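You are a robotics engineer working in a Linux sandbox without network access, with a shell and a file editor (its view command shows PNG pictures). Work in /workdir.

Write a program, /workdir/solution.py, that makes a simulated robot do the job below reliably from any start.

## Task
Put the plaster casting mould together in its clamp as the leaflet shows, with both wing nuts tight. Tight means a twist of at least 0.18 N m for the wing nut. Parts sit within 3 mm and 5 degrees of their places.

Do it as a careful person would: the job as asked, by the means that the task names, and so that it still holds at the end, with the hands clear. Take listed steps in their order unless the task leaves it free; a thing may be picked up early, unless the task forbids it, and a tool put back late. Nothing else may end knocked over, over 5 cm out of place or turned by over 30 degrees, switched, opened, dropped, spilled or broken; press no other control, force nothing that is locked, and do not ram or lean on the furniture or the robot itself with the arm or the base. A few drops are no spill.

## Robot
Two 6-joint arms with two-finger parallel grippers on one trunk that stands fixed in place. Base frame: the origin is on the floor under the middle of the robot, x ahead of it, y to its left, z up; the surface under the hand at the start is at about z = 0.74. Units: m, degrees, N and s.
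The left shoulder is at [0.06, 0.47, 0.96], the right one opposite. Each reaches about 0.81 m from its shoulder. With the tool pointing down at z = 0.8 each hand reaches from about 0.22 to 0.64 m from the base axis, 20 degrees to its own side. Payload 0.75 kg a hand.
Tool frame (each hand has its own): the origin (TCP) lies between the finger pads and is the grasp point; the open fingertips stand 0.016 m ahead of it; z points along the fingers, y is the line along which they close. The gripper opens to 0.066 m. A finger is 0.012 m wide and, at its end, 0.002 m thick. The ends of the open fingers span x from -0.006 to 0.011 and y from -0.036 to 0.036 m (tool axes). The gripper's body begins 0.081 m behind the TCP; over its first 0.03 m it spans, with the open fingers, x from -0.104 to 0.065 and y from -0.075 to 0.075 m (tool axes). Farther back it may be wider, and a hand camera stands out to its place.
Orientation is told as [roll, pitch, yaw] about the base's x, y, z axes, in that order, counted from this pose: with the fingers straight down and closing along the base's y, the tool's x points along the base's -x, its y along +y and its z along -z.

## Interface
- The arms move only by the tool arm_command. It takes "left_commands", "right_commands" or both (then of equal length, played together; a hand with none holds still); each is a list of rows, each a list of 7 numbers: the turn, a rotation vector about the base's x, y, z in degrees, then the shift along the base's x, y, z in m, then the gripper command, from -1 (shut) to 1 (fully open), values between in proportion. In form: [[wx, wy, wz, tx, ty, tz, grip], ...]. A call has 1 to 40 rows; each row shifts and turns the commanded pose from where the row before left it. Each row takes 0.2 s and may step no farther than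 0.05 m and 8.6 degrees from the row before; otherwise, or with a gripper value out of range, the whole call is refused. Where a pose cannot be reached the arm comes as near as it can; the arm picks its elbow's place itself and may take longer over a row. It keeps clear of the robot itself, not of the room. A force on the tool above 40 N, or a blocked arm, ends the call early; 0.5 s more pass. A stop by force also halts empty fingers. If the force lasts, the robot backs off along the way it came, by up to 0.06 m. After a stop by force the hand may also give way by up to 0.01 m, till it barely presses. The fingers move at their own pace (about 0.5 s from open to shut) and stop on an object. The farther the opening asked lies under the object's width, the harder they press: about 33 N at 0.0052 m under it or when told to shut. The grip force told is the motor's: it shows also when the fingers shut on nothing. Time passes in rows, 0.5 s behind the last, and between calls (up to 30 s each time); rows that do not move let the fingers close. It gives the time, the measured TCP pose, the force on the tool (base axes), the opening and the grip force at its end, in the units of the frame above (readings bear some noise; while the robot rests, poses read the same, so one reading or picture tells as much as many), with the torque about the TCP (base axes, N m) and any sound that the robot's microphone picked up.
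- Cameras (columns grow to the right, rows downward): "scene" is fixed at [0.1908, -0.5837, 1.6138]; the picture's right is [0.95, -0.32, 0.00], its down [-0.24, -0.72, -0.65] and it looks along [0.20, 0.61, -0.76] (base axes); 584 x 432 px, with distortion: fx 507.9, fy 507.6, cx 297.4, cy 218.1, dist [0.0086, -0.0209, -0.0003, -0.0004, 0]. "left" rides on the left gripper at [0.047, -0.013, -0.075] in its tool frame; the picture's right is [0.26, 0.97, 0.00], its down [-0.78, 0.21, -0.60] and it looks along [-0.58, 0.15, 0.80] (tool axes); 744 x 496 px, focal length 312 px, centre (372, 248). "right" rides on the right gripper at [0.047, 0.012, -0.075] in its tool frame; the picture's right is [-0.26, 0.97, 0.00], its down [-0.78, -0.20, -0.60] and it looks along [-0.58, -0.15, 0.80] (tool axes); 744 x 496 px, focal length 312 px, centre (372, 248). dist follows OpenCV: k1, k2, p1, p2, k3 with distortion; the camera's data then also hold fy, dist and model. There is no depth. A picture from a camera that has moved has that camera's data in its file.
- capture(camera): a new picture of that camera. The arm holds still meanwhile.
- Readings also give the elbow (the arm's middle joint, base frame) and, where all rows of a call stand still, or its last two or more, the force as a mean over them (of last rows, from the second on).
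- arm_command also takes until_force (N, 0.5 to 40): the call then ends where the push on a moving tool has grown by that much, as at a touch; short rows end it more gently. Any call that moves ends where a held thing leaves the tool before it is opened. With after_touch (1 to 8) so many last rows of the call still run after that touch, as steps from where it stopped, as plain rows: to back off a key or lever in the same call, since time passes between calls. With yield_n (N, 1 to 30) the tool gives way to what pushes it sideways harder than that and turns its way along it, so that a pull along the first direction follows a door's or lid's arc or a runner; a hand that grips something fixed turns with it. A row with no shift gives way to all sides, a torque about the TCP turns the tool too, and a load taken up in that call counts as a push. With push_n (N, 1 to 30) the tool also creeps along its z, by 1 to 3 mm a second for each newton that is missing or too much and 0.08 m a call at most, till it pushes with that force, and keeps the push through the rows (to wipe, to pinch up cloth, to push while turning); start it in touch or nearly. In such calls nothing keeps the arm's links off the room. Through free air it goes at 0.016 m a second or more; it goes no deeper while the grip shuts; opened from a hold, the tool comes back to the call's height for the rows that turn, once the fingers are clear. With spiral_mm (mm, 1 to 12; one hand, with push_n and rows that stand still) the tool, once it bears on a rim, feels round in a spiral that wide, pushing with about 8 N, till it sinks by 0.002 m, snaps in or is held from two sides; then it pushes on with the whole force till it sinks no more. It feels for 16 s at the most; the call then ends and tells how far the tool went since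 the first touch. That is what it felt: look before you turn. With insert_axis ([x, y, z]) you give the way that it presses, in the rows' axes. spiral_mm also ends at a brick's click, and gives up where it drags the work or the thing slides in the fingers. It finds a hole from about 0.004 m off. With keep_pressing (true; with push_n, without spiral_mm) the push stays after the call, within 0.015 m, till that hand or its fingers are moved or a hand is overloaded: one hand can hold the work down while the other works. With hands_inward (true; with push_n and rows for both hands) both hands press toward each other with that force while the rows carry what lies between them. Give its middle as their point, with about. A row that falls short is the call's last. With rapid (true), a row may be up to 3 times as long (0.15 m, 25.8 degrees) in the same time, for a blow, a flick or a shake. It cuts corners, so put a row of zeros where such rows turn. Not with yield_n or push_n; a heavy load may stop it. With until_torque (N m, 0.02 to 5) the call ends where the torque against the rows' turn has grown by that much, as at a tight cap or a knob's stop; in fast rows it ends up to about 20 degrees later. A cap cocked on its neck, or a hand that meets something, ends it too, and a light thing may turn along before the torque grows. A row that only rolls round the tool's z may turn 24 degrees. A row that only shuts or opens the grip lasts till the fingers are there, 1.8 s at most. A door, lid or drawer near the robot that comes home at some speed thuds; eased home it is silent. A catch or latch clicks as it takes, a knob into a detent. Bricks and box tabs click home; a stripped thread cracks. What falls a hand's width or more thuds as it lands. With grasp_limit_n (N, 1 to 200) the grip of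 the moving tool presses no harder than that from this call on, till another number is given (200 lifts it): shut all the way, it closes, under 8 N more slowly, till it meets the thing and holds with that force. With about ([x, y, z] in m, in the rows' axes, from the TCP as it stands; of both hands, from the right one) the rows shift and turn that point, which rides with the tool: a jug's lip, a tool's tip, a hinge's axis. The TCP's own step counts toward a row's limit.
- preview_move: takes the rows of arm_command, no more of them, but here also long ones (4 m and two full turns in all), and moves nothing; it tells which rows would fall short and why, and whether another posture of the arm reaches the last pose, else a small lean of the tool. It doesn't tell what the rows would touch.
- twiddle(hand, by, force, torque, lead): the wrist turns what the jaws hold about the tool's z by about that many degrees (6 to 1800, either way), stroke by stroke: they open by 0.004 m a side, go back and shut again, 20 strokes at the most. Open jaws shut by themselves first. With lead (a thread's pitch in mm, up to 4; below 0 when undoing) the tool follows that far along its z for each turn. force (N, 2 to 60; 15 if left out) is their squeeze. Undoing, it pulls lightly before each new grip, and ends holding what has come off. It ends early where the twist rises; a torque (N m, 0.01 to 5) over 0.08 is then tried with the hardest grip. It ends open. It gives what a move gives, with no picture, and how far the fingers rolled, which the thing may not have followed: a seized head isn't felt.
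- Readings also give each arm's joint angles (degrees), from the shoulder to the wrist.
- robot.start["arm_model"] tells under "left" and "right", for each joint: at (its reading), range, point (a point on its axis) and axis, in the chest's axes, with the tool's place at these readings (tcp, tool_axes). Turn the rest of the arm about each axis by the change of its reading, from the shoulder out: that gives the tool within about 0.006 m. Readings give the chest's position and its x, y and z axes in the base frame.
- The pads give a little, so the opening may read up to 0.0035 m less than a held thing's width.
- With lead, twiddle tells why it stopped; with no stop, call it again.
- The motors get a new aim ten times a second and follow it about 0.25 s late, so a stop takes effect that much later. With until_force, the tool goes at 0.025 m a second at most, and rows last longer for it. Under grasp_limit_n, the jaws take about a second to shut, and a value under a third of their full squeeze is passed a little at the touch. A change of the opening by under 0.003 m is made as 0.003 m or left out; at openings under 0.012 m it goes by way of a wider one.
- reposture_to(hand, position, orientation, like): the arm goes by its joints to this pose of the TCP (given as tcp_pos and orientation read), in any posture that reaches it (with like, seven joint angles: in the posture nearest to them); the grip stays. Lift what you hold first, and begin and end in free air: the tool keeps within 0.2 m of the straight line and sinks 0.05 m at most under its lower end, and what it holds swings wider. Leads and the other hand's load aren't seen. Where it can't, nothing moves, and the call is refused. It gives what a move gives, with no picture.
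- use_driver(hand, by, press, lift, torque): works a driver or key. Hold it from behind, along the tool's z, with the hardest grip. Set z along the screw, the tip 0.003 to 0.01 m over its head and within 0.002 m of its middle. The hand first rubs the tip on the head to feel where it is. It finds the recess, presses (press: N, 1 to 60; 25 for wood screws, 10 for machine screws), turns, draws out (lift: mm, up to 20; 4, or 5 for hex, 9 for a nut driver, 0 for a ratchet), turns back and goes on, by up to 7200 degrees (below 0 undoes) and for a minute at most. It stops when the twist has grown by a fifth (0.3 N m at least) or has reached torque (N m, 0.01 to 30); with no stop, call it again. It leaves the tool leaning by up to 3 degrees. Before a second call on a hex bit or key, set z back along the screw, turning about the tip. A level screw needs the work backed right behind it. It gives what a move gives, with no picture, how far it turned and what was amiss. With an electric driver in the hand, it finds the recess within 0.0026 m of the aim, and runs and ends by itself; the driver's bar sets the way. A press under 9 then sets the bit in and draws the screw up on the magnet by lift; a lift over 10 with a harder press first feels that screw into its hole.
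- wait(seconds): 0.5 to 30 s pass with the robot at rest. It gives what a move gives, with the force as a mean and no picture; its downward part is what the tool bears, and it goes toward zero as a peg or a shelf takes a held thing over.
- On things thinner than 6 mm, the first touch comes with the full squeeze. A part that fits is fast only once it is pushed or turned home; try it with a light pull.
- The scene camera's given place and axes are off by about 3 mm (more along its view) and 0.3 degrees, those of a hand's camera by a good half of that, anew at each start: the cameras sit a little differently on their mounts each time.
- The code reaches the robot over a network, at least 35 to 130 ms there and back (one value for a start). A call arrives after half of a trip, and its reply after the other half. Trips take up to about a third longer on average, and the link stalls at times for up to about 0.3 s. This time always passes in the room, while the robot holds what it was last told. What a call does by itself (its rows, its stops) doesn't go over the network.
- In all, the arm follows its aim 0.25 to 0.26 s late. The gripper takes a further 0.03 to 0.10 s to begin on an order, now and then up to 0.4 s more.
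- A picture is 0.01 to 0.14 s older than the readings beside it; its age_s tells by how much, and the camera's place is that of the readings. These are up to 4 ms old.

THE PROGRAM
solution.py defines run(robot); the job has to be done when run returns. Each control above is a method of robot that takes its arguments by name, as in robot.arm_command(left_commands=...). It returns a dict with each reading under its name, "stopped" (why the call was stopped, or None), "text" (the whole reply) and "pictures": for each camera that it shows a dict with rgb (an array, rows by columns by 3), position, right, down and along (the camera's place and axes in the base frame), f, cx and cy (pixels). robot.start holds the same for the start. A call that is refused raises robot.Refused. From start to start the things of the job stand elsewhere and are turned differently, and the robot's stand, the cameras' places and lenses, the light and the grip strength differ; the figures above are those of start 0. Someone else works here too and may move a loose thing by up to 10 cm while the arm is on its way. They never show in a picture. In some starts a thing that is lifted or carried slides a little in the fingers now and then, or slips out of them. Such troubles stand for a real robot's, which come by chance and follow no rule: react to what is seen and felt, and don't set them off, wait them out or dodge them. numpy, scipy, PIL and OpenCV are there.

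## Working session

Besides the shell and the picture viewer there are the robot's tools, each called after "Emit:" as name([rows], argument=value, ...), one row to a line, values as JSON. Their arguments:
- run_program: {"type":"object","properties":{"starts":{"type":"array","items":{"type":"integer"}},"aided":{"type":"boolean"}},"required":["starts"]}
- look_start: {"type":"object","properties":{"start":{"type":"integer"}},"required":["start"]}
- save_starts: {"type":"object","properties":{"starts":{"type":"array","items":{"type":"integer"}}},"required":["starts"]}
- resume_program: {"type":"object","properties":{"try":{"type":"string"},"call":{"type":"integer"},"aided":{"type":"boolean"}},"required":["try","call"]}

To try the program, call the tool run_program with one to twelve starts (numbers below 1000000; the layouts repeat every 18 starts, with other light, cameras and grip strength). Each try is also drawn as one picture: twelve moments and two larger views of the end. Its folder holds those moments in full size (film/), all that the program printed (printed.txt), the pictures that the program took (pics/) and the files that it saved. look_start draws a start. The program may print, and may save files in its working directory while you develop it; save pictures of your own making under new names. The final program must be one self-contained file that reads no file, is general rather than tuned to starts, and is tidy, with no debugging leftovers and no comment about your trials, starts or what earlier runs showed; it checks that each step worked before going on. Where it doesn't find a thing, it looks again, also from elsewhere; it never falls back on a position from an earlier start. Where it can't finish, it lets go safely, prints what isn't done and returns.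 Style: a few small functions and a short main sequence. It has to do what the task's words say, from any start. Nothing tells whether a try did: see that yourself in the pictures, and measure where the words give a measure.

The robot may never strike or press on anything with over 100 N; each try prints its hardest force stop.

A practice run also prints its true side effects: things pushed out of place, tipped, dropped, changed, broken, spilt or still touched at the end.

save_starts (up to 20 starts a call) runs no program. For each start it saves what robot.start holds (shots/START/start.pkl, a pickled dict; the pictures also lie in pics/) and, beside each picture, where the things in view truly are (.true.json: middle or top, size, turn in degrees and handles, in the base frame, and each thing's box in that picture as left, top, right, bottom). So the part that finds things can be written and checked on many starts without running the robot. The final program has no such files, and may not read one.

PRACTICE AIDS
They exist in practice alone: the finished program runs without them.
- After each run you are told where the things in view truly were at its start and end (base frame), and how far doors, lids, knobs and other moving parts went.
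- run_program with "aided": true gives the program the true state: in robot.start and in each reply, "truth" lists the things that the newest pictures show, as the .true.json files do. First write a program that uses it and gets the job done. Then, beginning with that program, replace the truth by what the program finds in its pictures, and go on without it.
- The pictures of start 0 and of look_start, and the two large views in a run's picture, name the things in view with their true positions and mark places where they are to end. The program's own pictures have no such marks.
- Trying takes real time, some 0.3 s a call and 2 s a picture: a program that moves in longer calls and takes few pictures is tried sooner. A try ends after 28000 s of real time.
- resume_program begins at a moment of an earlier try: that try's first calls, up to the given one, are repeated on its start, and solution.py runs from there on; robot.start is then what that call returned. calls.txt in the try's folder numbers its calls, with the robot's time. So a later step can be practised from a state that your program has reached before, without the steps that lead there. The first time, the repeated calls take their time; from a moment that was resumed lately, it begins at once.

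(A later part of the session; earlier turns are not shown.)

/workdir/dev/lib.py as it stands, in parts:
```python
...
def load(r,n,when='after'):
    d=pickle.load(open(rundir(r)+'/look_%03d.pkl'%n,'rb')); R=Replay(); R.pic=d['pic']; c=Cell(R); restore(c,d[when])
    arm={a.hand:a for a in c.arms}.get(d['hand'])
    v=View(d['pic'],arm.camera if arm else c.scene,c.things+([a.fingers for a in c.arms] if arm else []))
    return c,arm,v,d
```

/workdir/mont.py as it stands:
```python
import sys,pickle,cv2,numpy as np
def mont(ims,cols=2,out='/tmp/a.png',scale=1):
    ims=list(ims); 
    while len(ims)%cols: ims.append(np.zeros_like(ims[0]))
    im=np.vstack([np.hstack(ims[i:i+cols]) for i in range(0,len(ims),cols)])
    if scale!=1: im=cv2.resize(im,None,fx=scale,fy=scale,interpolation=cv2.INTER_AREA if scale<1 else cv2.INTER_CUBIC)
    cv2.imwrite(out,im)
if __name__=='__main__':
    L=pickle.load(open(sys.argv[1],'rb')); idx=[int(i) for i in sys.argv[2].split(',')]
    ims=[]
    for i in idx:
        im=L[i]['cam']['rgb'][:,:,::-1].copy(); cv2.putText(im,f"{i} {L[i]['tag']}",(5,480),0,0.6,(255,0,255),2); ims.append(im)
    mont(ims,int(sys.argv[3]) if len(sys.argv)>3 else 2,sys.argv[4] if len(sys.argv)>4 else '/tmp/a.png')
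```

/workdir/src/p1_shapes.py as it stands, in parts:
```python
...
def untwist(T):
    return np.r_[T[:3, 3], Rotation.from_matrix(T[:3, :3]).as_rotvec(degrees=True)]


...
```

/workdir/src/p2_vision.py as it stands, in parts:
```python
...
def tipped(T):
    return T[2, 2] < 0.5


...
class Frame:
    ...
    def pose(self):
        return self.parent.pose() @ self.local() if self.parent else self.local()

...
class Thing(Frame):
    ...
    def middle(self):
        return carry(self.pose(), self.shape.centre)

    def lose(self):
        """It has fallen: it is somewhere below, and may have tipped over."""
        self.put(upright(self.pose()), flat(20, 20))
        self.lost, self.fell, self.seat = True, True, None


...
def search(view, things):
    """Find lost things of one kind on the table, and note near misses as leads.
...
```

```bash
cd /workdir; cat src/p5_plan.py src/p6_handle.py
```

```text
# ---------------------------------------------------------------- choosing grasps

BACK_OFF, REGRASP, DEAD_END, SHORTLIST = 45, 2.5, 40, 40
Pinch = namedtuple("Pinch", "place direction width opening cost slant lean past", defaults=(0, 0, 0, 0))
PINCHES = {
    "foot": [Pinch((0, 0, 15), a, 42, 62, past=5) for a in range(0, 180, 15)],
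    "side": [Pinch((0, 37, z), 0, 16, 36, cost, slant=40, lean=20) for z, cost in ((53, 0), (58, 1.5))],
    "collar": [Pinch(carry(turn("z", a), np.array([0, 43, 8.5])), a, 24, 44, slant=30) for a in range(0, 360, 90)],
    "bar": [Pinch((0, y, 3), 90, 50, 66, (y / 30) ** 2, slant=16) for y in range(-60, 61, 15)]
    + [Pinch((x, 0, 3), 90, 10, 24, cost=5, lean=20) for x in (-20, 20)],
    "nut": [Pinch((0, 0, 7), 0, 38, 58, slant=20, lean=15, past=5)]
    + [Pinch((0, 0, 2.5), a, 18, 52, cost=2, lean=10, past=7) for a in range(60, 121, 5)]
    + [Pinch((0, y, 10), 90, 4, 22, cost=3, slant=24, lean=10, past=5) for y in (-17, 17)],
}


class Grasp:
    """The tool tilts about the line of the jaws. To reach far it may also slant or lean; the part then gives way."""

    def __init__(self, pinch, flip, tilt, slant, lean):
        self.width, self.tilt, self.slant, self.lean = pinch.width, tilt, slant, lean
        self.opening = min(WIDEST, round(pinch.opening + (abs(slant) + abs(lean)) * (pinch.width > 10) / 2))
        x, y, z = pinch.place
        z = max(z, 2.5 + self.opening / 2 * abs(np.sin(np.radians(lean)))) + 5.5 * abs(np.sin(np.radians(tilt)))
        self.at = shift(x, y, z) @ turn("z", pinch.direction + flip)
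        self.firm = slant == 0 and abs(lean) <= 5 and pinch.width > 5
        self.awkward = (max(0, abs(tilt) - 30) / 8) ** 2 + pinch.cost  # What it costs more to seat a part so.
        self.cost = pinch.cost + (tilt / 30) ** 2 + abs(slant) / 4 + abs(lean) / 3
        self.past = pinch.past * np.sin(np.radians(tilt))  # Tilted fingers reach past the middle of a round part.
        self.pose = self.skewed(1)

    def skewed(self, share):
        return (self.at @ turn("z", share * self.slant) @ shift(x=-self.past)
                @ turn("x", share * self.lean) @ turn("y", self.tilt) @ DOWN @ shift(*-TIP))


@lru_cache(None)
def grasps(kind):
    return [Grasp(pinch, *angles) for pinch in PINCHES[kind] for angles in product(
        (0, 180), range(-55, 56, 5), np.unique(np.linspace(-pinch.slant, pinch.slant, 9)), range(-pinch.lean, pinch.lean + 1, 5))]


def discourage(kind, grasp):
    """Make grasps like one that has failed dearer."""
    for other in grasps(kind):
        other.cost += 1.5 * (other.width == grasp.width and abs(other.tilt - grasp.tilt) <= 10)


class Target:
    """Where a part may go, the cost of going there, and how high above it a part that misses would land."""

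    def __init__(self, local, cost, step=None, base=None):
        self.local, self.cost, self.step, self.base = local, cost, step, base
        self.rim, self.outward = (step.rim, step.outward) if step else (0, 0)

    def pose(self, height=0, outward=0):
        return shift(z=height) @ (self.base.pose() if self.base else np.eye(4)) @ self.local @ shift(y=outward)

    def above(self):
        return self.pose(self.rim + 16, 2 * self.outward)


def strain(arm, tools, above):
    """What it costs an arm to work at these tool poses and at those above them; infinite if it can't."""
    q = arm.aim(tools)
    stretch = np.maximum(*(norm(wrist(arm.hand, T), axis=-1) for T in (tools, above)))
    fine = (stretch < REACH - 2) & ((q > LIMITS[0]) & (q < LIMITS[1])).all(-1)
    cost = (np.maximum(0, stretch - 575) / 20) ** 2 + (q[..., 3] / 90) ** 2 + (q[..., 5] / 130) ** 4 + (20 / q[..., 4]) ** 2
    return np.where(fine, cost, np.inf)


def take_costs(arm, poses, grasp):
    return strain(arm, poses @ grasp, shift(z=20) @ poses @ grasp)


def put_costs(arm, targets, tools):
    """For each target and each of these grasps, the cost of putting the part there."""
    poses, above = (np.array(column)[:, None] @ tools for column in zip(*((t.pose(), t.above()) for t in targets)))
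    return strain(arm, poses, above) + [[t.cost] for t in targets]


def fits(cell, arm, thing, T, opening):
    """Whether the opened hand has room at T and on its way there."""
    obstacles = cell.obstacles(but=[thing]) + [TABLE_TOP]
    return all(clearance(*body, *obstacle) > cell.margin for back in (5, BACK_OFF)
               for body in arm.body(T @ shift(z=-back), opening) for obstacle in obstacles)


def can_take(cell, arm, thing, grasp):
    return (clearance(gripper(grasp.opening - 5, arm.hand), grasp.pose, thing.shape, np.eye(4)) > -0.1
            and fits(cell, arm, thing, thing.pose() @ grasp.pose, grasp.opening))


def let_go(width):
    return min(WIDEST, round(width + 12))


def cheapest(table, allowed, count=1):
    """The indices of the lowest finite entries of a table that are allowed."""
    order = np.argsort(table, None)[:min(15 * SHORTLIST, np.isfinite(table).sum())]
    return list(islice((i for i in zip(*np.unravel_index(order, table.shape)) if allowed(*i)), count))


def free_spots(cell, thing, seats):
    """Targets on the table; the best are those from which a part can be taken to a seat with a new grasp."""
    firm = [g for g in grasps(thing.kind) if g.firm]
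    table = np.array([put_costs(arm, seats, np.array([g.pose for g in firm])) + [g.cost + g.awkward for g in firm]
                      for arm in cell.arms])
    endings = cheapest(table, lambda a, s, g: fits(
        cell, cell.arms[a], thing, seats[s].pose() @ firm[g].pose, let_go(firm[g].width)), SHORTLIST)
    poses = np.array([shift(x, y) @ turn("z", yaw) @ shift(*-thing.shape.centre[:2]) for x in range(320, 620, 55)
                      for y in range(-400, 401, 50) for yaw in range(0, SYMMETRY[thing.kind], 30)])
    onward = np.min([np.full(len(poses), DEAD_END)] + [
        table[a, s, g] + take_costs(cell.arms[a], poses, firm[g].pose) for a, s, g in endings], 0)
    obstacles = cell.obstacles(but=[thing])
    return [Target(T, REGRASP + cost) for T, cost in zip(poses, onward)
            if carry(T, thing.shape.sole)[:, 0].min() > 280
            and all(clearance(thing.shape, T, *obstacle) >= 30 for obstacle in obstacles)]


def best_target(cell, arm, thing, tool, width, targets):
    """The cheapest target for a part in this grasp, with its cost."""
    table = put_costs(arm, targets, tool[None])[:, 0] if targets else np.zeros(0)
    for (t,) in cheapest(table, lambda t: fits(cell, arm, thing, targets[t].pose() @ tool, let_go(width))):
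        return table[t], targets[t]
    return np.inf, None


Move = namedtuple("Move", "cost thing arm grasp targets", defaults=(np.inf, None, None, None, None))


def access(cell, thing):
    """The least cost of taking a part at all."""
    options = grasps(thing.kind)
    table = np.array([take_costs(arm, thing.pose(), np.array([g.pose for g in options])) + [g.cost for g in options]
                      for arm in cell.arms])
    return min([np.inf] + [table[i] for i in cheapest(table, lambda a, g: can_take(cell, cell.arms[a], thing, options[g]))])


def best_move(cell, thing, targets):
    """The cheapest way to take a part to one of the targets."""
    best, seating = Move(), any(t.step for t in targets)
    usable = [g for g in grasps(thing.kind) if g.firm or not seating]
    tools = np.array([g.pose for g in usable])
    for arm in cell.arms if targets else ():
        taking = take_costs(arm, thing.pose(), tools) + [g.cost + seating * g.awkward for g in usable]
        least = taking + (put_costs(arm, targets, tools).min(0) if seating else min(t.cost for t in targets))
        for (g,) in cheapest(least, lambda g: can_take(cell, arm, thing, usable[g]), SHORTLIST):
            if least[g] < best.cost:
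                cost = taking[g] + best_target(cell, arm, thing, tools[g], usable[g].width, targets)[0]
                best = Move(cost, thing, arm, usable[g], targets) if cost < best.cost else best
    return best


def plan(cell, things, seats):
    """The best next move of one of the things: to a seat, or to a spot where it can be grasped better."""
    for cell.margin in (5, 3, 1):
        moves = [best_move(cell, thing, seats) for thing in things]
        if min(move.cost for move in moves) > REGRASP + 2:
            moves += [best_move(cell, thing, free_spots(cell, thing, seats)) for thing in things]
        best = min(moves, key=lambda move: move.cost)
        if best.cost < DEAD_END:
            return best
    raise Trouble(f"the {things[0].kind} is out of reach")


# ---------------------------------------------------------------- picking and placing

COLLAR_Z = FOOT_FLOOR + SIDE_HEIGHT - RECESS
BAR_Z = BOARD_TOP + COLLAR_Z + COLLAR_HEIGHT
THREAD_Z = ROD_TOP - 7.2
Step = namedtuple("Step", "name kind pose rim outward leans", defaults=(0, (0,)))
STEPS = [
    Step("foot", "foot", shift(z=BOARD_TOP), RECESS),
    Step("back side", "side", shift(z=FOOT_FLOOR) @ turn("z", -90), RECESS, 5, leans=range(0, 16, 3)),
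    Step("left side", "side", shift(z=FOOT_FLOOR), RECESS, 5),
    Step("right side", "side", shift(z=FOOT_FLOOR) @ turn("z", 180), RECESS, 5),
    Step("front side", "side", shift(z=FOOT_FLOOR) @ turn("z", 90), RECESS, 6),
    Step("collar", "collar", shift(z=COLLAR_Z), RECESS),
    Step("bar", "bar", shift(z=BAR_Z), ROD_TOP - BAR_Z),
    Step("left wing nut", "nut", shift(0, ROD_Y, THREAD_Z), ROD_TOP - THREAD_Z),
    Step("right wing nut", "nut", shift(0, -ROD_Y, THREAD_Z), ROD_TOP - THREAD_Z),
]
MOULD = Shape(square(56, 56, BOARD_TOP, BAR_Z, PLASTER), box(-25, 25, -103, 103, BAR_Z, BAR_Z + BAR_HEIGHT), step=5)
FINGERTIPS = TIP + [[0, 10, 0], [0, -10, 0]]


def seats(cell, step):
    """The poses in which a part may go into its place. The sides and the collar go by the foot."""
    base = cell.foot if step.kind in ("side", "collar") else cell.clamp
    heel = shift(*SHAPES[step.kind].sole[0])
    return [Target(step.pose @ turn("z", yaw) @ heel @ turn("x", lean) @ inv(heel), lean / 2, step, base)
            for yaw in range(0, 360, 15 if step.kind == "nut" else SYMMETRY[step.kind]) for lean in step.leans]


def seated(cell, step):
    """The part that is in a step's place, if any."""
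    return next((thing for thing in cell.parts if thing.seat is step), None)


def next_step(cell, thing):
    return next(step for step in STEPS if step.kind == thing.kind and not seated(cell, step))


def offsets(thing, pose):
    """How far the corners of a part's sole lie from where they would be at a pose."""
    return carry(thing.pose(), thing.shape.sole) - carry(pose, thing.shape.sole)


def check_hold(cell, arm, watched=False, poses=()):
    """See how the part lies in the hand, with the other hand's camera too if it watches; it may have slid."""
    thing = arm.load
    fingertips = inv(thing.local()) @ shift(*TIP)
    thing.drift(SLIP / 2, fingertips)
    views = [cell.look(eye) for eye in [arm] + [cell.other(arm)] * watched]
    if poses or min(agreement(view, thing) or 1 for view in views) < 0.65:
        tool, obstacles = arm.tool.pose(), cell.obstacles() + [TABLE_TOP]
        slid = [shift(*(TIP - way * tool[2, :3])) @ turn("y", angle) @ inv(fingertips)
                for way in (-3, 0, 4, 8, 12) for angle in (0, -6, 6)]
        slid = [T for T in slid if all(clearance(thing.shape, tool @ T, *obstacle) > -3 for obstacle in obstacles)]
        measure_from(views, thing, slid + list(poses), loose(2, 2.5))


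def close_in(cell, arm, thing, tool):
    """Bring the open fingers round a part, to a pose in its frame; gives whether they got there."""
    thing.origin = thing.pose()
    cell.park(but=arm)
    cell.travel(arm, arm.within_reach(thing.origin @ tool @ shift(z=-BACK_OFF)))
    for back, tolerance in ((22, 2.5), (0, 1.5)):
        cell.look(arm)
        if thing.lost or norm(offsets(thing, thing.origin), axis=1).max() > 15:
            raise Trouble(f"the {thing.kind} is not where it was")
        if not arm.settle(arm.within_reach(thing.pose() @ tool @ shift(z=-back)), FINGERTIPS, tolerance):
            return False
    return True


def back_off(arm):
    arm.slide(arm.within_reach(arm.tool.pose() @ shift(z=-BACK_OFF)))


def pick(cell, move):
    """Take a part and lift it."""
    arm, thing, grasp = move.arm, move.thing, move.grasp
    arm.opening = grasp.opening
    if close_in(cell, arm, thing, grasp.pose):
        arm.grip(0)
    if arm.opening or abs(arm.width - grasp.width) > 7 or arm.width < 0.8:
        arm.grip(grasp.opening)
        back_off(arm)
        cell.look(arm)
        discourage(thing.kind, grasp)
        raise Trouble(f"the fingers did not close on the {thing.kind} as they should")
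    arm.load = thing.put(inv(arm.tool.pose()) @ thing.pose(), loose(2, 2), arm.tool)
    arm.slide(arm.within_reach(shift(z=25) @ arm.tool.pose()))
    check_hold(cell, arm, poses=[] if grasp.firm else [inv(grasp.skewed(share)) for share in (0.5, 0)])


def insert(cell, arm, target):
    """Bring the held part down into its place.

    A side is drawn in against the foot's boss, which centres it. The bar and the nuts may feel for the rods.
    """
    thing, rim, outward = arm.load, target.rim, target.outward
    entered = rim - 2.5

    def tool(height, outward=0):
        return target.pose(height, outward) @ inv(thing.local())

    def height():
        check_hold(cell, arm, watched=bool(target.step))
        return offsets(thing, target.pose())[:, 2].mean()

    def aside():
        return norm(offsets(thing, target.pose())[:, :2].mean(0)) > 3 + outward / 2

    for attempt in range(5):
        for lift, tolerance in ((9, 2.5), (5, 1.1 if target.step and not outward else 2)):
            height()
            arm.settle(tool(rim + lift, outward), carry(thing.local(), thing.shape.sole), tolerance)
        hovering = arm.command
        arm.slide(tool(rim + 2, outward), tool(rim + 1, -outward / 2), tool(rim - 5, -outward / 2))
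        if not target.step:
            return
        now = height()
        if now > max(1.5, rim - 6):
            circle = [turn("z", a) @ [2.5, 0, -2 - a / 60, 0] for a in range(0, 361, 45)]
            arm.slide(tool(now + 2), *[shift(*v[:3]) @ tool(now, -outward / 4) for v in circle], tool(now - 8))
            now = height()
        if now > entered and attempt and thing.kind in ("bar", "nut") and not aside():
            arm.send(arm.rows(arm.command, 1) * 2, push_n=5, spiral_mm=4, insert_axis=[0, 0, -1])
            now = height()
        if 2.5 < now < entered and not aside():
            arm.slide(tool(-5))
            now = height()
        if abs(now) < min(entered, 4.5) and not aside():
            return
        arm.send(arm.rows(hovering, 0.3))
        arm.slide(shift(z=8) @ arm.tool.pose())
        arm.synchronise()
    raise Trouble(f"the {thing.kind} does not go into its place")


def check_seat(cell, arm, thing):
    """See with both cameras that a part has stayed in its seat; if not, it counts as loose again."""
    views = [cell.look(eye) for eye in (arm, cell.other(arm))]
    scores = [score for score in (agreement(view, thing) for view in views) if score is not None]
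    if min(scores, default=1) < 0.7:
        seat = thing.local()
        nearby = [shift(z=z) @ seat for z in (0, 3, 6)]
        measure_from([view for view in views if agreement(view, thing) is not None], thing, nearby, loose(2.5, 3))
        if max(thing.score, *scores) < TRUSTED:
            thing.lose()
        elif norm(offsets(thing, thing.parent.pose() @ seat), axis=1).max() > 3.5 + 5 * (thing.kind == "nut"):
            thing.put(thing.pose(), loose(1, 1)).seat = None
        else:
            thing.put(seat, PLAY[thing.kind], thing.parent)


def place(cell, arm, target):
    """Put the held part down at a target, draw back and see where it is."""
    thing, step = arm.load, target.step
    down, above = (T @ inv(thing.local()) for T in (target.pose(), target.above()))
    cell.travel(arm, arm.within_reach(above))
    if step:
        cell.watch(arm, thing, target.pose(), [down, above, down @ shift(z=-BACK_OFF)])
    insert(cell, arm, target)
    arm.load = None
    arm.grip(let_go(arm.width))
    if step:
        thing.put(step.pose, PLAY[thing.kind], target.base).seat = step
    else:
        thing.put(upright(thing.pose()), flat(2, 2))
    back_off(arm)
    if step:
        check_seat(cell, arm, thing)
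    else:
        cell.look(arm)


def target_for_load(cell, arm, targets):
    """The best target for the way that a part really lies in the hand, if any."""
    for cell.margin in (4, 2, 0, -3):
        target = best_target(cell, arm, arm.load, inv(arm.load.local()), arm.width, targets)[1]
        if target:
            return target
    return None


def set_down(cell):
    """Put whatever is held on a free spot of the table, or else back where it came from."""
    for arm in cell.arms:
        if arm.load:
            spots = free_spots(cell, arm.load, seats(cell, next_step(cell, arm.load)))
            place(cell, arm, target_for_load(cell, arm, spots) or Target(arm.load.origin, 0))


def carry_out(cell, move):
    """Pick a part and put it at one of the move's targets, or else on the table."""
    try:
        pick(cell, move)
        target = target_for_load(cell, move.arm, move.targets)
        if target:
            place(cell, move.arm, target)
        set_down(cell)
    except Trouble as trouble:
        print(f"Trying again, since {trouble}.")
        if move.arm.load:
            discourage(move.thing.kind, move.grasp)
        with suppress(Trouble):
            set_down(cell)
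    cell.find([move.thing])


def hemmed_in(cell, thing):
    """Whether the finished mould would make a part much harder to take."""
    cell.margin = 5
    now, cell.reserved = access(cell, thing), [(MOULD, cell.clamp.pose())]
    later, cell.reserved = access(cell, thing), []
    return later > now + 2 * REGRASP


def fetch_early(cell):
    """Bring out the parts that the finished mould would hem in."""
    for thing, _ in product(cell.parts[1:], range(3)):
        if not thing.lost and hemmed_in(cell, thing):
            move = best_move(cell, thing, free_spots(cell, thing, seats(cell, next_step(cell, thing))))
            if move.cost < DEAD_END:
                carry_out(cell, move)


def assemble(cell, step):
    """Do one step of the leaflet."""
    for _ in range(10):
        if seated(cell, step):
            return
        parts = [thing for thing in cell.things if thing.kind == step.kind and not thing.seat]
        if all(thing.lost for thing in parts):
            cell.find(parts)
        if all(thing.lost for thing in parts):
            raise Trouble(f"the {step.kind} was not found")
        carry_out(cell, plan(cell, [thing for thing in parts if not thing.lost], seats(cell, step)))
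    raise Trouble(f"the {step.name} could not be put in place")
```

```bash
cd /workdir; cat src/p7_nuts.py src/p8_main.py; cat build.py; cat dev/tail.py dev/full.py dev/ev.py dev/t7.py dev/lib.py dev/show.py dev/relook.py dev/ed.py
```

```text
# ---------------------------------------------------------------- the wing nuts

PITCH, PUSHING, PRISED, PASSING = 1.25, 22, 26, 52
PIVOT = np.array([[0, 0, TIP[2]]])
LAST_ROLL, BACKLASH = 165, 35
NEARLY_DOWN, SNUG, TIGHT = 1.5, 0.3, 0.5


class Spanner:
    """Turns a wing nut by pushing on its wings with both fingertips, which works with a tilted hand too."""

    def __init__(self, cell, nut):
        self.cell, self.nut = cell, nut
        for self.tilt, self.arm in product(range(4, 50, 3), cell.arms):
            if np.isfinite(strain(self.arm, self.pose(), self.pose(raised=True))):
                break
        else:
            raise Trouble(f"the {nut.seat.name} is out of reach")
        cell.park(but=self.arm)
        self.arm.opening = PASSING
        cell.travel(self.arm, self.pose(raised=True))
        cell.look(self.arm)

    def pose(self, roll=0, raised=False):
        point = self.nut.pose()[:3, 3] + [0, 0, 6 + self.tilt / 12 + raised * (20 + 0.4 * self.tilt)]
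        return (shift(*point) @ turn("z", bearing(point - SHOULDER[self.arm.hand])) @ turn("y", -self.tilt) @ DOWN
                @ turn("z", roll) @ shift(*-PIVOT[0]))

    def roll(self):
        return SIGNS[self.arm.hand][5] * self.arm.linkage.q[5]

    def roll_to(self, roll, **options):
        goal = np.r_[self.arm.command[:5], SIGNS[self.arm.hand][5] * roll]
        self.arm.send(self.arm.rows(goal, 1), **options)

    def torque(self):
        return -self.arm.tool.pose()[:3, 2] @ self.arm.reply[self.arm.hand + "_torque"]

    def gap(self):
        """How high the nut stands above the bar."""
        return self.nut.local()[2, 3] - BAR_Z - BAR_HEIGHT

    def engage(self):
        """Set the fingertips between the wings; gives the roll at which they will meet them."""
        wings = bearing(inv(self.pose())[:3, :3] @ self.nut.pose()[:3, 1]) - 90
        first = (wings + 90 + LAST_ROLL - 5) % 180 - LAST_ROLL + 5
        self.roll_to(first)
        self.arm.settle(self.pose(first), PIVOT, 1.3)
        self.arm.grip(PUSHING)
        return first + BACKLASH

    def release(self, met):
        """Rise clear of the wings and see where the nut has got to."""
        turned = max(0, self.roll() - met)
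        self.nut.put(self.nut.local() @ turn("z", -turned) @ shift(z=-PITCH * turned / 360), PLAY["nut"], self.cell.clamp)
        self.arm.opening = PASSING
        self.arm.slide(self.pose(self.roll() - 8, raised=True))
        self.arm.synchronise()
        self.cell.look(self.arm)

    def run_down(self):
        """Spin the nut down till it almost touches the bar; any further, it would tip the bar."""
        for _ in range(24):
            if self.gap() < NEARLY_DOWN + 0.15:
                return
            met = self.engage()
            self.roll_to(min(LAST_ROLL, met + 360 * (self.gap() - NEARLY_DOWN) / PITCH), until_torque=SNUG)
            self.release(met)
        raise Trouble(f"the {self.nut.seat.name} does not run down its thread")

    def tighten(self, torque):
        """Turn in small steps till the nut holds out against a torque."""
        for _ in range(10):
            met, held = self.engage(), False
            for roll in np.arange(met - 5, LAST_ROLL, 10):
                self.roll_to(roll, until_torque=2 * TIGHT)
                stopped = self.arm.reply["stopped"] or ""
                held = self.torque() > torque or "torque" in stopped or self.arm.width > PRISED
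                if held or stopped:
                    break
            self.release(met)
            if held and self.gap() < NEARLY_DOWN:
                return
        raise Trouble(f"the {self.nut.seat.name} does not get tight")


def fasten(cell):
    """Run both nuts down, then tighten them in turn, so that the bar stays level."""
    left, right = (seated(cell, step) for step in STEPS[-2:])
    for nut in (left, right):
        Spanner(cell, nut).run_down()
    for nut, torque in ((right, SNUG), (left, TIGHT), (right, TIGHT), (left, TIGHT)):
        Spanner(cell, nut).tighten(torque)


# ---------------------------------------------------------------- the job

def withdraw(cell):
    """Put down whatever is held and take both hands out of the way."""
    for action in (set_down, Cell.park):
        try:
            action(cell)
        except Trouble as trouble:
            print(f"While withdrawing, {trouble}.")


def run(robot):
    cell = Cell(robot)
    try:
        cell.survey()
        fetch_early(cell)
        for step in STEPS:
            assemble(cell, step)
        fasten(cell)
        print("The mould is together and both wing nuts are tight.")
    except Trouble as trouble:
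        missing = [step.name for step in STEPS if not seated(cell, step)]
        print(f"Stopped: {trouble}. Not done: {', '.join(missing + ['tightening'])}.")
    withdraw(cell)
import sys,glob
parts=[open(f).read() for f in sorted(glob.glob('/workdir/src/p*.py'))]
if len(sys.argv)>1: parts+=[open('/workdir/dev/tail.py').read()]+[open('/workdir/dev/'+a).read() for a in sys.argv[1:]]
src=''.join(parts); compile(src,'solution.py','exec'); open('/workdir/solution.py','w').write(src); print(src.count('\n'),'lines')

# ======== development only
import pickle, time, os, sys, traceback
np.set_printoptions(linewidth=200, suppress=True, precision=1)
DBG = dict(n=0, calls=0, cell=None, t0=time.time(), truth=None)
def frames_of(c): return c.things + [f for a in c.arms for f in (a.linkage, a.tool, a.fingers, a.camera)] + [c.scene]
def snapshot(c):
    F = frames_of(c); ix = lambda f: None if f is None else F.index(f)
    enc = lambda v: ('frame', ix(v)) if isinstance(v, Frame) else ('step', v.name) if isinstance(v, Step) else v
    keep = lambda o, skip: {k: enc(v) for k, v in vars(o).items() if k not in skip}
    return dict(mean=c.belief.mean.copy(), cov=c.belief.cov.copy(), frames=[keep(f, ('belief', 'shape')) for f in F],
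                arms=[keep(a, ('robot', 'reply', 'view')) for a in c.arms])
def restore(c, s):
    F = frames_of(c); dec = lambda v: F[v[1]] if isinstance(v, tuple) and len(v) == 2 and isinstance(v[0], str) and v[0] == 'frame' else next(x for x in STEPS if v[1].startswith(x.name)) if isinstance(v, tuple) and len(v) == 2 and isinstance(v[0], str) and v[0] == 'step' else v
    c.belief.mean, c.belief.cov = s['mean'].copy(), s['cov'].copy()
    for o, d in list(zip(F, s['frames'])) + list(zip(c.arms, s['arms'])): vars(o).update({k: dec(v) for k, v in d.items()})
    for a in c.arms: a.fingers.shape = fingers(round(a.width, 1))
def say(*a): print('[%d %.0fs]' % (DBG['calls'], DBG.get('time', 0)), *a, flush=True)
def mark(name):
    pickle.dump(snapshot(DBG['cell']), open('mark_%d.pkl' % DBG['calls'], 'wb')); say('MARK', name)
class Spy:
    def __init__(s, r): s.r, s.start, s.Refused = r, r.start, getattr(r, 'Refused', Exception)
    def __getattr__(s, name):
        def call(**k):
            DBG['calls'] += 1; out = getattr(s.r, name)(**k)
            if 'time_s' in out: DBG['time'] = out['time_s']
            if out.get('truth'): DBG['truth'] = out['truth']
            if name == 'capture': DBG['pic'] = out['pictures'][k['camera']]
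            else:
                if out.get('stopped'): say('STOPPED', out['stopped'])
                for l in out['text'].split('\n'):
                    if any(w in l.lower() for w in ('sound', 'short', 'heard')): say('TEXT', l[:200])
            return out
        return call
_look = Cell.look
def look_dbg(self, arm=None, seek=()):
    before = snapshot(self); t = time.process_time()
    pre = arm and arm.camera.pose()
    view = _look(self, arm, seek); DBG['n'] += 1
    pickle.dump(dict(pic=DBG['pic'], before=before, after=snapshot(self), hand=arm and arm.hand, seek=list(seek), truth=DBG['truth']), open('look_%03d.pkl' % DBG['n'], 'wb'))
    say('look', DBG['n'], arm.hand if arm else 'scene', ' '.join('%s%s' % (t.kind[:2], '?' if t.lost else '') + ('%.0f' % (t.score * 100) if t.score is not None else '') for t in self.things if t.score is not None or t.lost),
        '' if not arm else 'jump %s' % untwist(inv(pre) @ arm.camera.pose()), '%.1fs' % (time.process_time() - t))
    return view
Cell.look = look_dbg
def start_cell(robot, resume=None, calls=0):
    robot = Spy(robot); DBG['calls'] = calls
    if resume: robot.start = pickle.load(open('/workdir/shots/0/start.pkl', 'rb'))
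    c = DBG['cell'] = Cell(robot)
    if resume:
        restore(c, pickle.load(open(resume, 'rb')))
        for a in c.arms: a.reply = robot.r.start
    return c
def trace(owner, name, show):
    f = owner[name] if isinstance(owner, dict) else getattr(owner, name)
    def g(*a, **k):
        c0 = DBG['calls']; t = time.process_time(); out = f(*a, **k)
        try: msg = show(out, DBG['calls'] - c0, time.process_time() - t, *a, **k)
        except Exception as e: msg = 'trace error %r' % e
        if msg: say(msg)
        return out
    if isinstance(owner, dict): owner[name] = g
    else: setattr(owner, name, g)
def gdesc(g): return 't%d s%d l%d w%d' % (g.tilt, g.slant, g.lean, g.width)
G_ = globals()
trace(G_, 'plan', lambda m, n, t, *a: 'PLAN %s at %s %s %s cost %.1f %s margin %d %.1fs' % (m.thing.kind, m.thing.middle(), m.arm.hand, gdesc(m.grasp), m.cost, 'seat' if m.targets[0].step else 'SPOT', a[0].margin, t))
trace(G_, 'pick', lambda ok, n, t, c, m: 'PICK %s %s %s w %.1f' % (m.thing.kind, m.arm.hand, gdesc(m.grasp), m.arm.width) + (' in hand %s score %.2f' % (untwist(m.thing.local() @ m.grasp.pose), m.thing.score or -1)))
trace(Arm, 'settle', lambda o, n, t, a, goal, pts, tol: '  settle %d calls miss %s max %.1f q %s' % (n, (a.miss(goal, pts) / LEVEL).mean(0), norm(a.miss(goal, pts), axis=1).max(), a.linkage.q.round()))
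def held(ok, n, t, c, a, watched=False, poses=()):
    th = a.load; T = DBG.get('target'); tr = [np.array(x['centre']) * 1000 - [0, 0, 740] - th.middle() for x in DBG['truth'] or [] if th.kind in x['name']]
    return '  held w %.1f sc %s %s' % (a.width, th.score, untwist(th.local() @ DOWN)) + (' off %s rot %s' % (offsets(th, T.pose()).mean(0), untwist(th.pose() @ inv(T.pose()))[3:]) if T else '') + (' err %s' % -min(tr, key=norm) if tr else '')
trace(G_, 'check_hold', held)
def truth_of(*names): return [(round(x['centre'][2] * 1000 - 740), x['yaw'], x['tilt']) for x in DBG['truth'] or [] if any(n in x['name'] for n in names)]
trace(Spanner, '__init__', lambda o, n, t, s, c, nut: 'SPANNER %s %s tilt %d gap %.2f' % (nut.seat.name, s.arm.hand, s.tilt, s.gap()))
trace(Spanner, 'release', lambda o, n, t, s, met: 'REL met %.0f gap %.2f yaw %.0f %s' % (met, s.gap(), bearing(s.nut.local()[:, 0]) % 180, truth_of('nut', 'bar')))
trace(Spanner, 'roll_to', lambda o, n, t, s, *a, **k: s.arm.width < 40 and 'roll %.0f T %.2f w %.1f lag %s' % (s.roll(), s.torque(), s.arm.width, (s.arm.command - s.arm.linkage.q).round(1)))
_place = place
def place(cell, arm, target):
    DBG['target'] = target; th = arm.load; say('PLACE', th.kind, target.step.name if target.step else 'spot', untwist(target.local), 'cost %.1f' % target.cost); _place(cell, arm, target)
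    say('PLACED', th.kind, 'off', untwist(inv(target.pose()) @ th.pose()), 'score %.2f' % (th.score or -1), 'UNSEATED' * bool(target.step and not th.seat)); mark('placed'); DBG['target'] = None
_run = run
trace(Cell, '__init__', lambda o, n, t, c, r: DBG.update(cell=c))
trace(Cell, 'survey', lambda o, n, t, c: mark('surveyed'))
trace(Spanner, 'run_down', lambda o, n, t, s: mark('down'))
def run(robot):
    try: _run(Spy(robot))
    except Exception: print(traceback.format_exc())
    mark('end'); say('real %.0f cpu %.0f' % (time.time() - DBG['t0'], time.process_time()))
import sys,glob,re
# compact events per run: ev.py RUN[.START]
r=sys.argv[1].split('.')
for d in sorted(glob.glob('/workdir/runs/%03d_start%s'%(int(r[0]),r[1] if len(r)>1 else '*'))):
    try: L=open(d+'/printed.txt').read().split('\n')
    except OSError: continue
    out=[]; hs=[]; rel=0; last=''
    for l in L:
        m=re.match(r'\[(\d+) (\d+)s\] +(.*)',l)
        if not m:
            if l.strip(): out.append('\n  !! '+l.strip()[:150]+'\n ')
            continue
        t=re.sub(r'\s+',' ',m[3]).replace('[ ','[').replace(' ]',']')
        if t.startswith('look'): last=t.split()[1]
        elif t.startswith('PICK'): p=t.split(); hs=[]; out.append('| %s#%s %s %s %s'%(m[1],last,p[1],p[2][0],'/'.join(x for x in p[3:7] if x not in('s0','l0'))))
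        elif t.startswith('held'):
            o=re.search(r'off \[(.*?)\]',t)
            if o: hs.append('%.0f'%float(o[1].split()[2]))
        elif t.startswith('PLACED'): out.append('(%s)%s'%(','.join(hs[2:]),' UNSEATED'*('UNSEATED' in t))); hs=[]
        elif t.startswith('PLACE'): out.append('*' if 'spot' in t else ''); hs=[]
        elif t.startswith('STOPPED') and 'left the tool' not in t: out.append('[%s STOP %s]'%(m[1],re.sub(r'STOPPED stopped in row \d+ |; the comm.*|the |\(.*?\)','',t)[:60]))
        elif t.startswith('TEXT'): out.append('[%s %s]'%(m[1],t[5:70]))
        elif t.startswith('SPANNER'): p=t.split(); out.append('| %s %s-nut %s t%s g%s:'%(m[1],p[1][0],p[4][0],p[6],p[8]))
        elif t.startswith('REL'): out.append(t.split()[4][:-1])
        elif t.startswith('MARK surv'): out.append('survey %s'%m[1])
        elif t.startswith('real'): out.append(t)
    print('==',d.split('/')[-1],' '.join(x for x in out if x))
from lib import *
import os
OFF={'side':180,'bar':90,'nut':90}
if not os.path.exists('/tmp/fixed.pkl'):
    out={}
    for s in range(18):
        st=pickle.load(open(f'/workdir/shots/{s}/start.pkl','rb')); pic=st['pictures']['scene']; B=Belief()
        cam=Frame(B).put(camera_pose(pic),loose(3,.3)); things=[Thing(B,k) for k in ('clamp','leaflet')]; v=View(pic,cam,things)
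        for t in things: search(v,[t])
        out[s]=[None if t.anchor is None else t.pose() for t in things]
    pickle.dump(out,open('/tmp/fixed.pkl','wb'))
FIX=pickle.load(open('/tmp/fixed.pkl','rb'))
def virtual(s):
    c=Cell(Replay())
    for t,T in zip(c.things,FIX[s]):
        if T is not None: t.put(T,FIRM); t.lost=False
    for k,x,y,a in truths(s):
        t=next(t for t in c.things if t.kind==k and t.lost); t.put(shift(x,y)@turn('z',a+OFF.get(k,0))@shift(*-t.shape.centre[:2]),FIRM); t.lost=False
    return c
FIX[15][0]=shift(535,100); FIX[1][0]=shift(580,50)
def desc(g): return 't%d'%abs(g.tilt)+('/s%d'%g.slant if g.slant else '')+('/l%d'%g.lean if g.lean else '')+('/hub' if g.width in (19,10) else '')+('/hi' if g.at[2,3]>57.9 and g.cost-(g.tilt/30)**2-abs(g.slant)/4-abs(g.lean)/3>1 else '')
if __name__=='__main__':
  say=lambda *a:0
  for s in map(int,sys.argv[1:]):
    c=virtual(s); C=c.clamp.pose(); out=[]; t0=time.time()
    def carry_out(c,m):
        end=best_target(c,m.arm,m.thing,m.grasp.pose,m.grasp.width,m.targets)[1]; out.append('EARLY %s %s %.0f %s'%(m.thing.kind,m.arm.hand[0],m.cost,desc(m.grasp))); m.thing.put(end.pose(),FIRM)
    import lib; lib.carry_out=carry_out; fetch_early(c)
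    for step in STEPS:
        for k in range(3):
            cand=[t for t in c.things if t.kind==step.kind and not t.seat]; places=seats(c,step)
            try: m=plan(c,cand,places)
            except Trouble: t=cand[0]; out.append(t.kind.upper()+'-FAIL'+str(t.middle().round())); t.put(step.pose,FIRM,places[0].base).seat=step; break
            t=m.thing; end=best_target(c,m.arm,t,m.grasp.pose,m.grasp.width,m.targets)[1]
            out.append('%s%s %s %.0f %s'%(t.kind[0],'' if end.step else '*',m.arm.hand[0],m.cost,desc(m.grasp))+(' L%d'%(2*end.cost) if end.step and end.cost else '')+(' M%d'%c.margin if c.margin<5 else ''))
            if end.step: t.put(step.pose,FIRM,end.base).seat=step; break
            t.put(end.pose(),FIRM)
    print(s,C[:2,3].round(),' | '.join(out),'%.0fs'%(time.time()-t0),flush=True)
import sys,os,glob,pickle,json,time
os.environ.setdefault('OMP_NUM_THREADS','1'); os.environ.setdefault('OPENBLAS_NUM_THREADS','1')
for f in sorted(glob.glob('/workdir/src/p*.py')): exec(compile(open(f).read(),f,'exec'))
np.set_printoptions(linewidth=200,suppress=True,precision=2)
sys.path.insert(0,'/workdir')
from mont import mont
def draw(view,z=1,things=None):
    im=cv2.resize(np.ascontiguousarray(view.rgb[:,:,::-1]).astype(np.uint8),None,fx=z,fy=z,interpolation=cv2.INTER_CUBIC)
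    for t in things or view.known():
        o=Outline(view,t,2000); off,sure=o.match(1.5)
        for p,a,b in zip(o.pixels,off,sure): cv2.circle(im,tuple(((p+.5)*z-.5).round().astype(int)),1 if z>1 else 0,(255,0,0) if abs(a)<1.5 and b>.15 else (0,0,255),-1)
    return im
def truths(s):
    out={}
    for f in sorted(glob.glob(f'/workdir/shots/{s}/pics/*.true.json')):
        for x in json.load(open(f))['things']: out[(x['name'],tuple(x['centre']))]=x
    return [(x['name'].split()[-1],x['centre'][0]*1000,x['centre'][1]*1000,x['yaw']) for x in out.values()]
exec(compile(open('/workdir/dev/tail.py').read(),'tail.py','exec'))
if not os.environ.get("LOUD"): say=lambda *a:0
def rundir(r):
    r=str(r).split('.'); return glob.glob('/workdir/runs/%03d_start%s'%(int(r[0]),r[1] if len(r)>1 else '*'))[0]
class Replay:
    Refused=KeyError
    def __init__(s): s.start=pickle.load(open('/workdir/shots/0/start.pkl','rb')); s.pic=None
    def capture(s,camera): return {'pictures':{camera:s.pic}}
def load(r,n,when='after'):
    d=pickle.load(open(rundir(r)+'/look_%03d.pkl'%n,'rb')); R=Replay(); R.pic=d['pic']; c=Cell(R); restore(c,d[when])
    arm={a.hand:a for a in c.arms}.get(d['hand'])
    v=View(d['pic'],arm.camera if arm else c.scene,c.things+([a.fingers for a in c.arms] if arm else []))
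    return c,arm,v,d
from lib import *
# show.py run n,n,n [cols] [zoom x0 y0 x1 y1] [raw]
a=sys.argv[1:]; raw='raw' in a; a=[x for x in a if x!='raw']; ims=[]
for n in a[1].split(','):
    r,n=n.split(':') if ':' in n else (a[0],n)
    c,arm,v,d=load(r,int(n)); z=int(a[3]) if len(a)>3 else 1
    im=cv2.resize(np.ascontiguousarray(v.rgb[:,:,::-1]).astype(np.uint8),None,fx=z,fy=z,interpolation=cv2.INTER_CUBIC) if raw else draw(v,z)
    im=cv2.copyMakeBorder(im,0,496*z-im.shape[0],0,744*z-im.shape[1],0)
    if len(a)>4: x0,y0,x1,y1=[int(k)*z for k in a[4:8]]; im=im[y0:y1,x0:x1].copy()
    cv2.putText(im,'%s:%s'%(r,n),(5,im.shape[0]-8),0,0.7,(255,0,255),2); ims.append(im)
mont(ims,int(a[2]) if len(a)>2 else 2)
import os; os.environ['LOUD']='1'
from lib import *
os.chdir('/tmp')
r=sys.argv[1]
for n in sys.argv[2].split(','):
    c,arm,v,d=load(r,int(n),'before'); DBG['pic']=d['pic']; DBG['n']=int(n)-1; c.look(arm,d['seek'])
def sub(p,*pairs):
    p='/workdir/'+p; s=open(p).read()
    for a,b in pairs:
        assert s.count(a)==1,(p,a,s.count(a)); s=s.replace(a,b)
    open(p,'w').write(s)
def cut(p,a,b,new):
    p='/workdir/'+p; s=open(p).read(); i=s.index(a); j=s.index(b,i) if b else len(s); open(p,'w').write(s[:i]+new+s[j:])
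```

```bash
cd /workdir/dev; sed -i 's/g.width in (19,10)/g.width in (18,10)/' t7.py; (timeout 560 python t7.py 0 1 2 3 4 5 6 7 8 > /tmp/a.txt 2>&1 &  timeout 560 python t7.py 9 10 11 12 13 14 15 16 17 > /tmp/b.txt 2>&1; wait); cat /tmp/a.txt /tmp/b.txt
```

```text
0 [490.  -2.] f l 2 t20 | s r 4 t35 | s* r 4 t5 | s l 1 t15 | s* r 7 t25/l5 | s r 1 t15 | s* l 11 t20/l-20 | s l 1 t15 | c l 1 t15 | b l 2 t30 | n r 4 t35 | n r 1 t10 17s
1 [580.  50.] f l 3 t30 | s l 11 t30/l-5 L12 | s* r 4 t5 | s l 1 t25 | s* r 10 t5 | s l 7 t40/l-5 | s* r 6 t20 | s l 2 t20 | c l 2 t30 | b l 6 t40 | n l 1 t20 | n r 3 t30 18s
2 [488.  -1.] f l 1 t20 | s r 4 t30 | s* r 4 t0 | s l 1 t15 | s r 2 t10 | s* l 6 t35 | s l 1 t15 | c l 1 t15 | b l 2 t30 | n* r 3 t0 | n l 0 t10 | n r 1 t15 11s
3 [537. -56.] f l 20 t55 | s r 5 t30/l-5 | s r 3 t35 | s r 1 t15 | s r 1 t15 | c l 4 t35 | b* l 14 t20/l-10/hub | b r 2 t30 | n r 3 t35 | n r 5 t25/hub 11s
4 [535. 252.] EARLY nut l 11 t40/l5 | f l 0 t5 | s l 1 t15 | s l 2 t15 | s* r 3 t5 | s l 0 t0 | s* r 4 t20 | s l 0 t5 | c l 0 t5 | b* l 11 t5/l-5/hub | b l 0 t5 | n l 0 t5 | n l 0 t5 9s
5 [487.   1.] f l 1 t15 | s r 4 t30 | s l 1 t15 | s r 1 t15 | s* r 6 t40 | s l 1 t15 | c l 2 t15 | b l 2 t25 | n* r 3 t5 | n l 0 t10 | n r 0 t10 8s
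6 [482.  -4.] f l 1 t15 | s r 3 t30 | s r 4 t35 | s r 1 t10 | s* r 12 t55/s-10/l5 | s r 1 t10 | c l 1 t15 | b* l 13 t40/s16 | b l 2 t30 | n l 0 t10 | n r 0 t10 6s
7 [585.  92.] f l 2 t20 | s* r 11 t5 | s l 8 t30/l-5 L6 | s* r 4 t0 | s l 1 t20 | s l 4 t35 | s* r 4 t5 | s l 1 t20 | c l 1 t20 | b* l 12 t40/s-12 | b l 4 t35 | n l 1 t15 | n l 6 t40 24s
8 [525. -42.] f r 1 t15 | s r 4 t30/l5 | s r 3 t35 | s r 2 t15 | s* r 10 t25/l15 | s r 1 t15 | c l 3 t30 | b* l 5 t15 | b r 2 t30 | n r 3 t35 | n r 1 t10 5s
9 [ 481. -101.] f r 0 t5 | s r 1 t15 | s r 1 t10 | s r 0 t5 | s r 1 t10 | c l 4 t35 | b l 7 t40 | n r 1 t20 | n r 0 t5 7s
10 [487. 106.] EARLY side l 7 t45 | EARLY nut l 9 t20/l-15 | f l 0 t0 | s l 1 t15 | s l 2 t0 | s* r 3 t5 | s l 0 t10 | s* r 4 t10 | s l 0 t5 | c l 0 t5 | b l 0 t5 | n l 0 t5 | n r 2 t25 13s
11 [487.   4.] EARLY side r 16 t55/s-20/hi | f l 1 t15 | s r 4 t30/l5 | s l 1 t15 | s r 1 t15 | s r 1 t15 | c l 1 t15 | b l 2 t25 | n* r 3 t5 | n l 0 t5 | n r 1 t10 10s
12 [541. -47.] f r 3 t35 | s r 6 t30/l5 L3 | s r 4 t35 | s r 2 t15 | s* r 10 t20/l-15 | s r 1 t15 | c l 4 t35 | b* l 5 t15 | b r 2 t30 | n l 1 t25 | n r 1 t10 12s
13 [485. 103.] f l 0 t0 | s l 1 t15 | s* r 3 t5 | s l 0 t5 | s* r 3 t0 | s l 0 t10 | s* r 6 t35 | s l 0 t5 | c l 0 t5 | b l 1 t25 | n l 1 t25 | n r 1 t25 12s
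14 [497. 149.] f l 0 t5 | s* r 3 t5 | s l 0 t5 | s* r 3 t5 | s l 0 t5 | s* r 3 t15 | s l 0 t5 | s* l 15 t20/s10/l20 | s l 0 t5 | c l 0 t5 | b l 0 t5 | n l 0 t5 | n l 1 t10 15s
15 [535. 100.] EARLY side l 11 t55/s10 | f l 1 t10 | s l 2 t30 | s* r 3 t5 | s l 0 t5 | s* r 4 t5 | s l 1 t25 | s* r 3 t5 | s l 1 t15 | c l 0 t5 | b l 1 t20 | n l 4 t35 | n r 3 t30 11s
16 [489. 151.] f l 0 t5 | s l 0 t5 | s* r 3 t5 | s l 0 t5 | s* r 3 t5 | s l 0 t0 | s* r 7 t50 | s l 0 t5 | c l 0 t5 | b l 0 t5 | n* r 4 t20 | n l 0 t5 | n r 6 t35/hub 15s
17 [538.  48.] f l 1 t20 | s l 6 t35/l5 | s* r 3 t0 | s l 1 t15 | s r 4 t35 | s* r 5 t25 | s l 1 t15 | c l 1 t15 | b l 2 t30 | n l 1 t25 | n r 2 t25 14s
```

```bash
cd /workdir/dev; ls ../runs/027_start22 | head -40; tail -30 ../runs/027_start22/printed.txt
```

```text
calls.txt
film
film.png
look_001.pkl
look_002.pkl
look_003.pkl
mark_161.pkl
pics
printed.txt
solution.py
[148 0s] fit 1.0 [ 356.9 -143.6    0.6   -0.2   -0.2 -178.8]
[148 0s] 0 0 [-0. -0. -1.] local z of tool z 0.00 1.3829071536513218 [ 48.  35.  97.  -2.  49. 137.]
[148 0s] 0 30 [-0.   0.5 -0.9] local z of tool z -0.50 0.944145661834142 [ 36.  30. 115.  56.  30.  74.]
[148 0s] 0 45 [-0.   0.7 -0.7] local z of tool z -0.71 1.2167978335422218 [ 30.  34. 120.  88.  39.  39.]
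[148 0s] 0 -30 [ 0.  -0.5 -0.9] local z of tool z 0.50 1.8881453680290086 [ 56.  51.  71. -19.  85. 150.]
[148 0s] 0 -45 [ 0.  -0.7 -0.7] local z of tool z 0.71 1.8980856435554114 [ 58.  63.  54. -25. 104. 150.]
[148 0s] 180 0 [-0. -0. -1.] local z of tool z -0.00 0.17269296530543687 [ 48.  35.  96.  -2.  50. -43.]
[148 0s] 180 30 [ 0.  -0.5 -0.9] local z of tool z 0.50 0.09894610641061621 [ 56.  52.  69. -18.  86. -29.]
[148 0s] 180 45 [ 0.  -0.7 -0.7] local z of tool z 0.71 0.1140855790983483 [ 59.  65.  51. -25. 105. -30.]
[148 0s] 180 -30 [-0.   0.5 -0.9] local z of tool z -0.50 1.2165014037750168 [  37.   30.  115.   55.   30. -103.]
[148 0s] 180 -45 [-0.   0.7 -0.7] local z of tool z -0.71 2.523061027700853 [  31.   33.  120.   87.   39. -139.]
[151 323s] score 1.0
[152 324s]   settle 1 calls miss [-1.1 -0.1 -0. ] max 1.1 q [ 48.  33.  96.  -2.  53. -43.]
[153 324s] score 1.0
[156 327s]   settle 3 calls miss [-1.3 -1.  -1.8] max 1.8 q [ 48.  35.  96.  -1.  50. -43.]
[157 327s] look 1 right le79 si100 nu98 nu85 jump [ 0.3 -1.5  0.1 -0.1 -0.1 -0.1] 0.6s
[158 329s] w 0.0 20.0
[159 329s] look 2 right le79 si100 nu89 jump [ 0.8 -1.7 -2.2  0.1  0.3 -0.4] 0.4s
[160 331s] w 0.0 20.4
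[161 331s] look 3 right le79 si100 nu86 jump [ 0.2 -1.3 -0.8 -0.  -0.1  0.2] 0.4s
[161 331s] [(35, 55.0, 0), (67, 180.0, 0), (67, 90.0, 0), (15, 0.0, 90)]
[161 331s] MARK end
```

```bash
cd /workdir/dev; cat > t17.py <<'E'
from lib import *
for r,n in [(27,1),(27,3),(26,1),(26,2)]:
    try: c,arm,v,d=load(r,n)
    except Exception as e: print(r,n,e); continue
    t=[t for t in c.things if t.kind=='side' and t.anchor is not None and tipped(t.pose())]
    print(r,n,d['hand'],[untwist(x.pose()) for x in t])
    if not t: t=[t for t in c.things if t.kind=='side' and t.lost]
    for x in t:
        T0=x.pose() if x.anchor is not None else None
        if T0 is not None: x.lose()
        x.fell=True
        t0=time.time(); search(v,[x]); print('  ',x.lost,x.score,x.anchor is not None and untwist(x.pose()),x.anchor is not None and x.middle(),v.leads,time.time()-t0)
E
python t17.py; ls ../runs/026_start22
```

```text
27 1 right [array([ 356.3, -109. ,   44.8,   -1.4,  126.5, -126.8])]
   False 1.0 [ 356.3 -109.    44.8   -1.4  126.6 -126.8] [ 357.  -144.    14.8] [] 6.017805337905884
27 3 right [array([ 363.2, -108.3,   45.4,   -1.2,  126.7, -126.9])]
   False 1.0 [ 363.1 -108.2   44.8   -1.1  126.7 -126.9] [ 363.7 -143.3   14.8] [] 5.065481901168823
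26 1 right []
   False 0.9928571581840515 [ 356.4 -107.9   44.9   -0.9  125.5 -127.3] [ 357.5 -143.3   15.3] [] 4.451396465301514
26 2 None []
   True 0.002033241365590305 [ 360.9  -75.8    0.    -0.    -0.  -117. ] [387.7 -89.5  35. ] [Lead(score=0, kind='side', place=array([771.9, 296.1,  35. ]))] 8.575637340545654
calls.txt
film
film.png
look_001.pkl
look_002.pkl
look_003.pkl
look_004.pkl
look_005.pkl
mark_147.pkl
pics
printed.txt
solution.py
```

```bash
cd /workdir; python build.py full.py
```

```text
1635 lines
```

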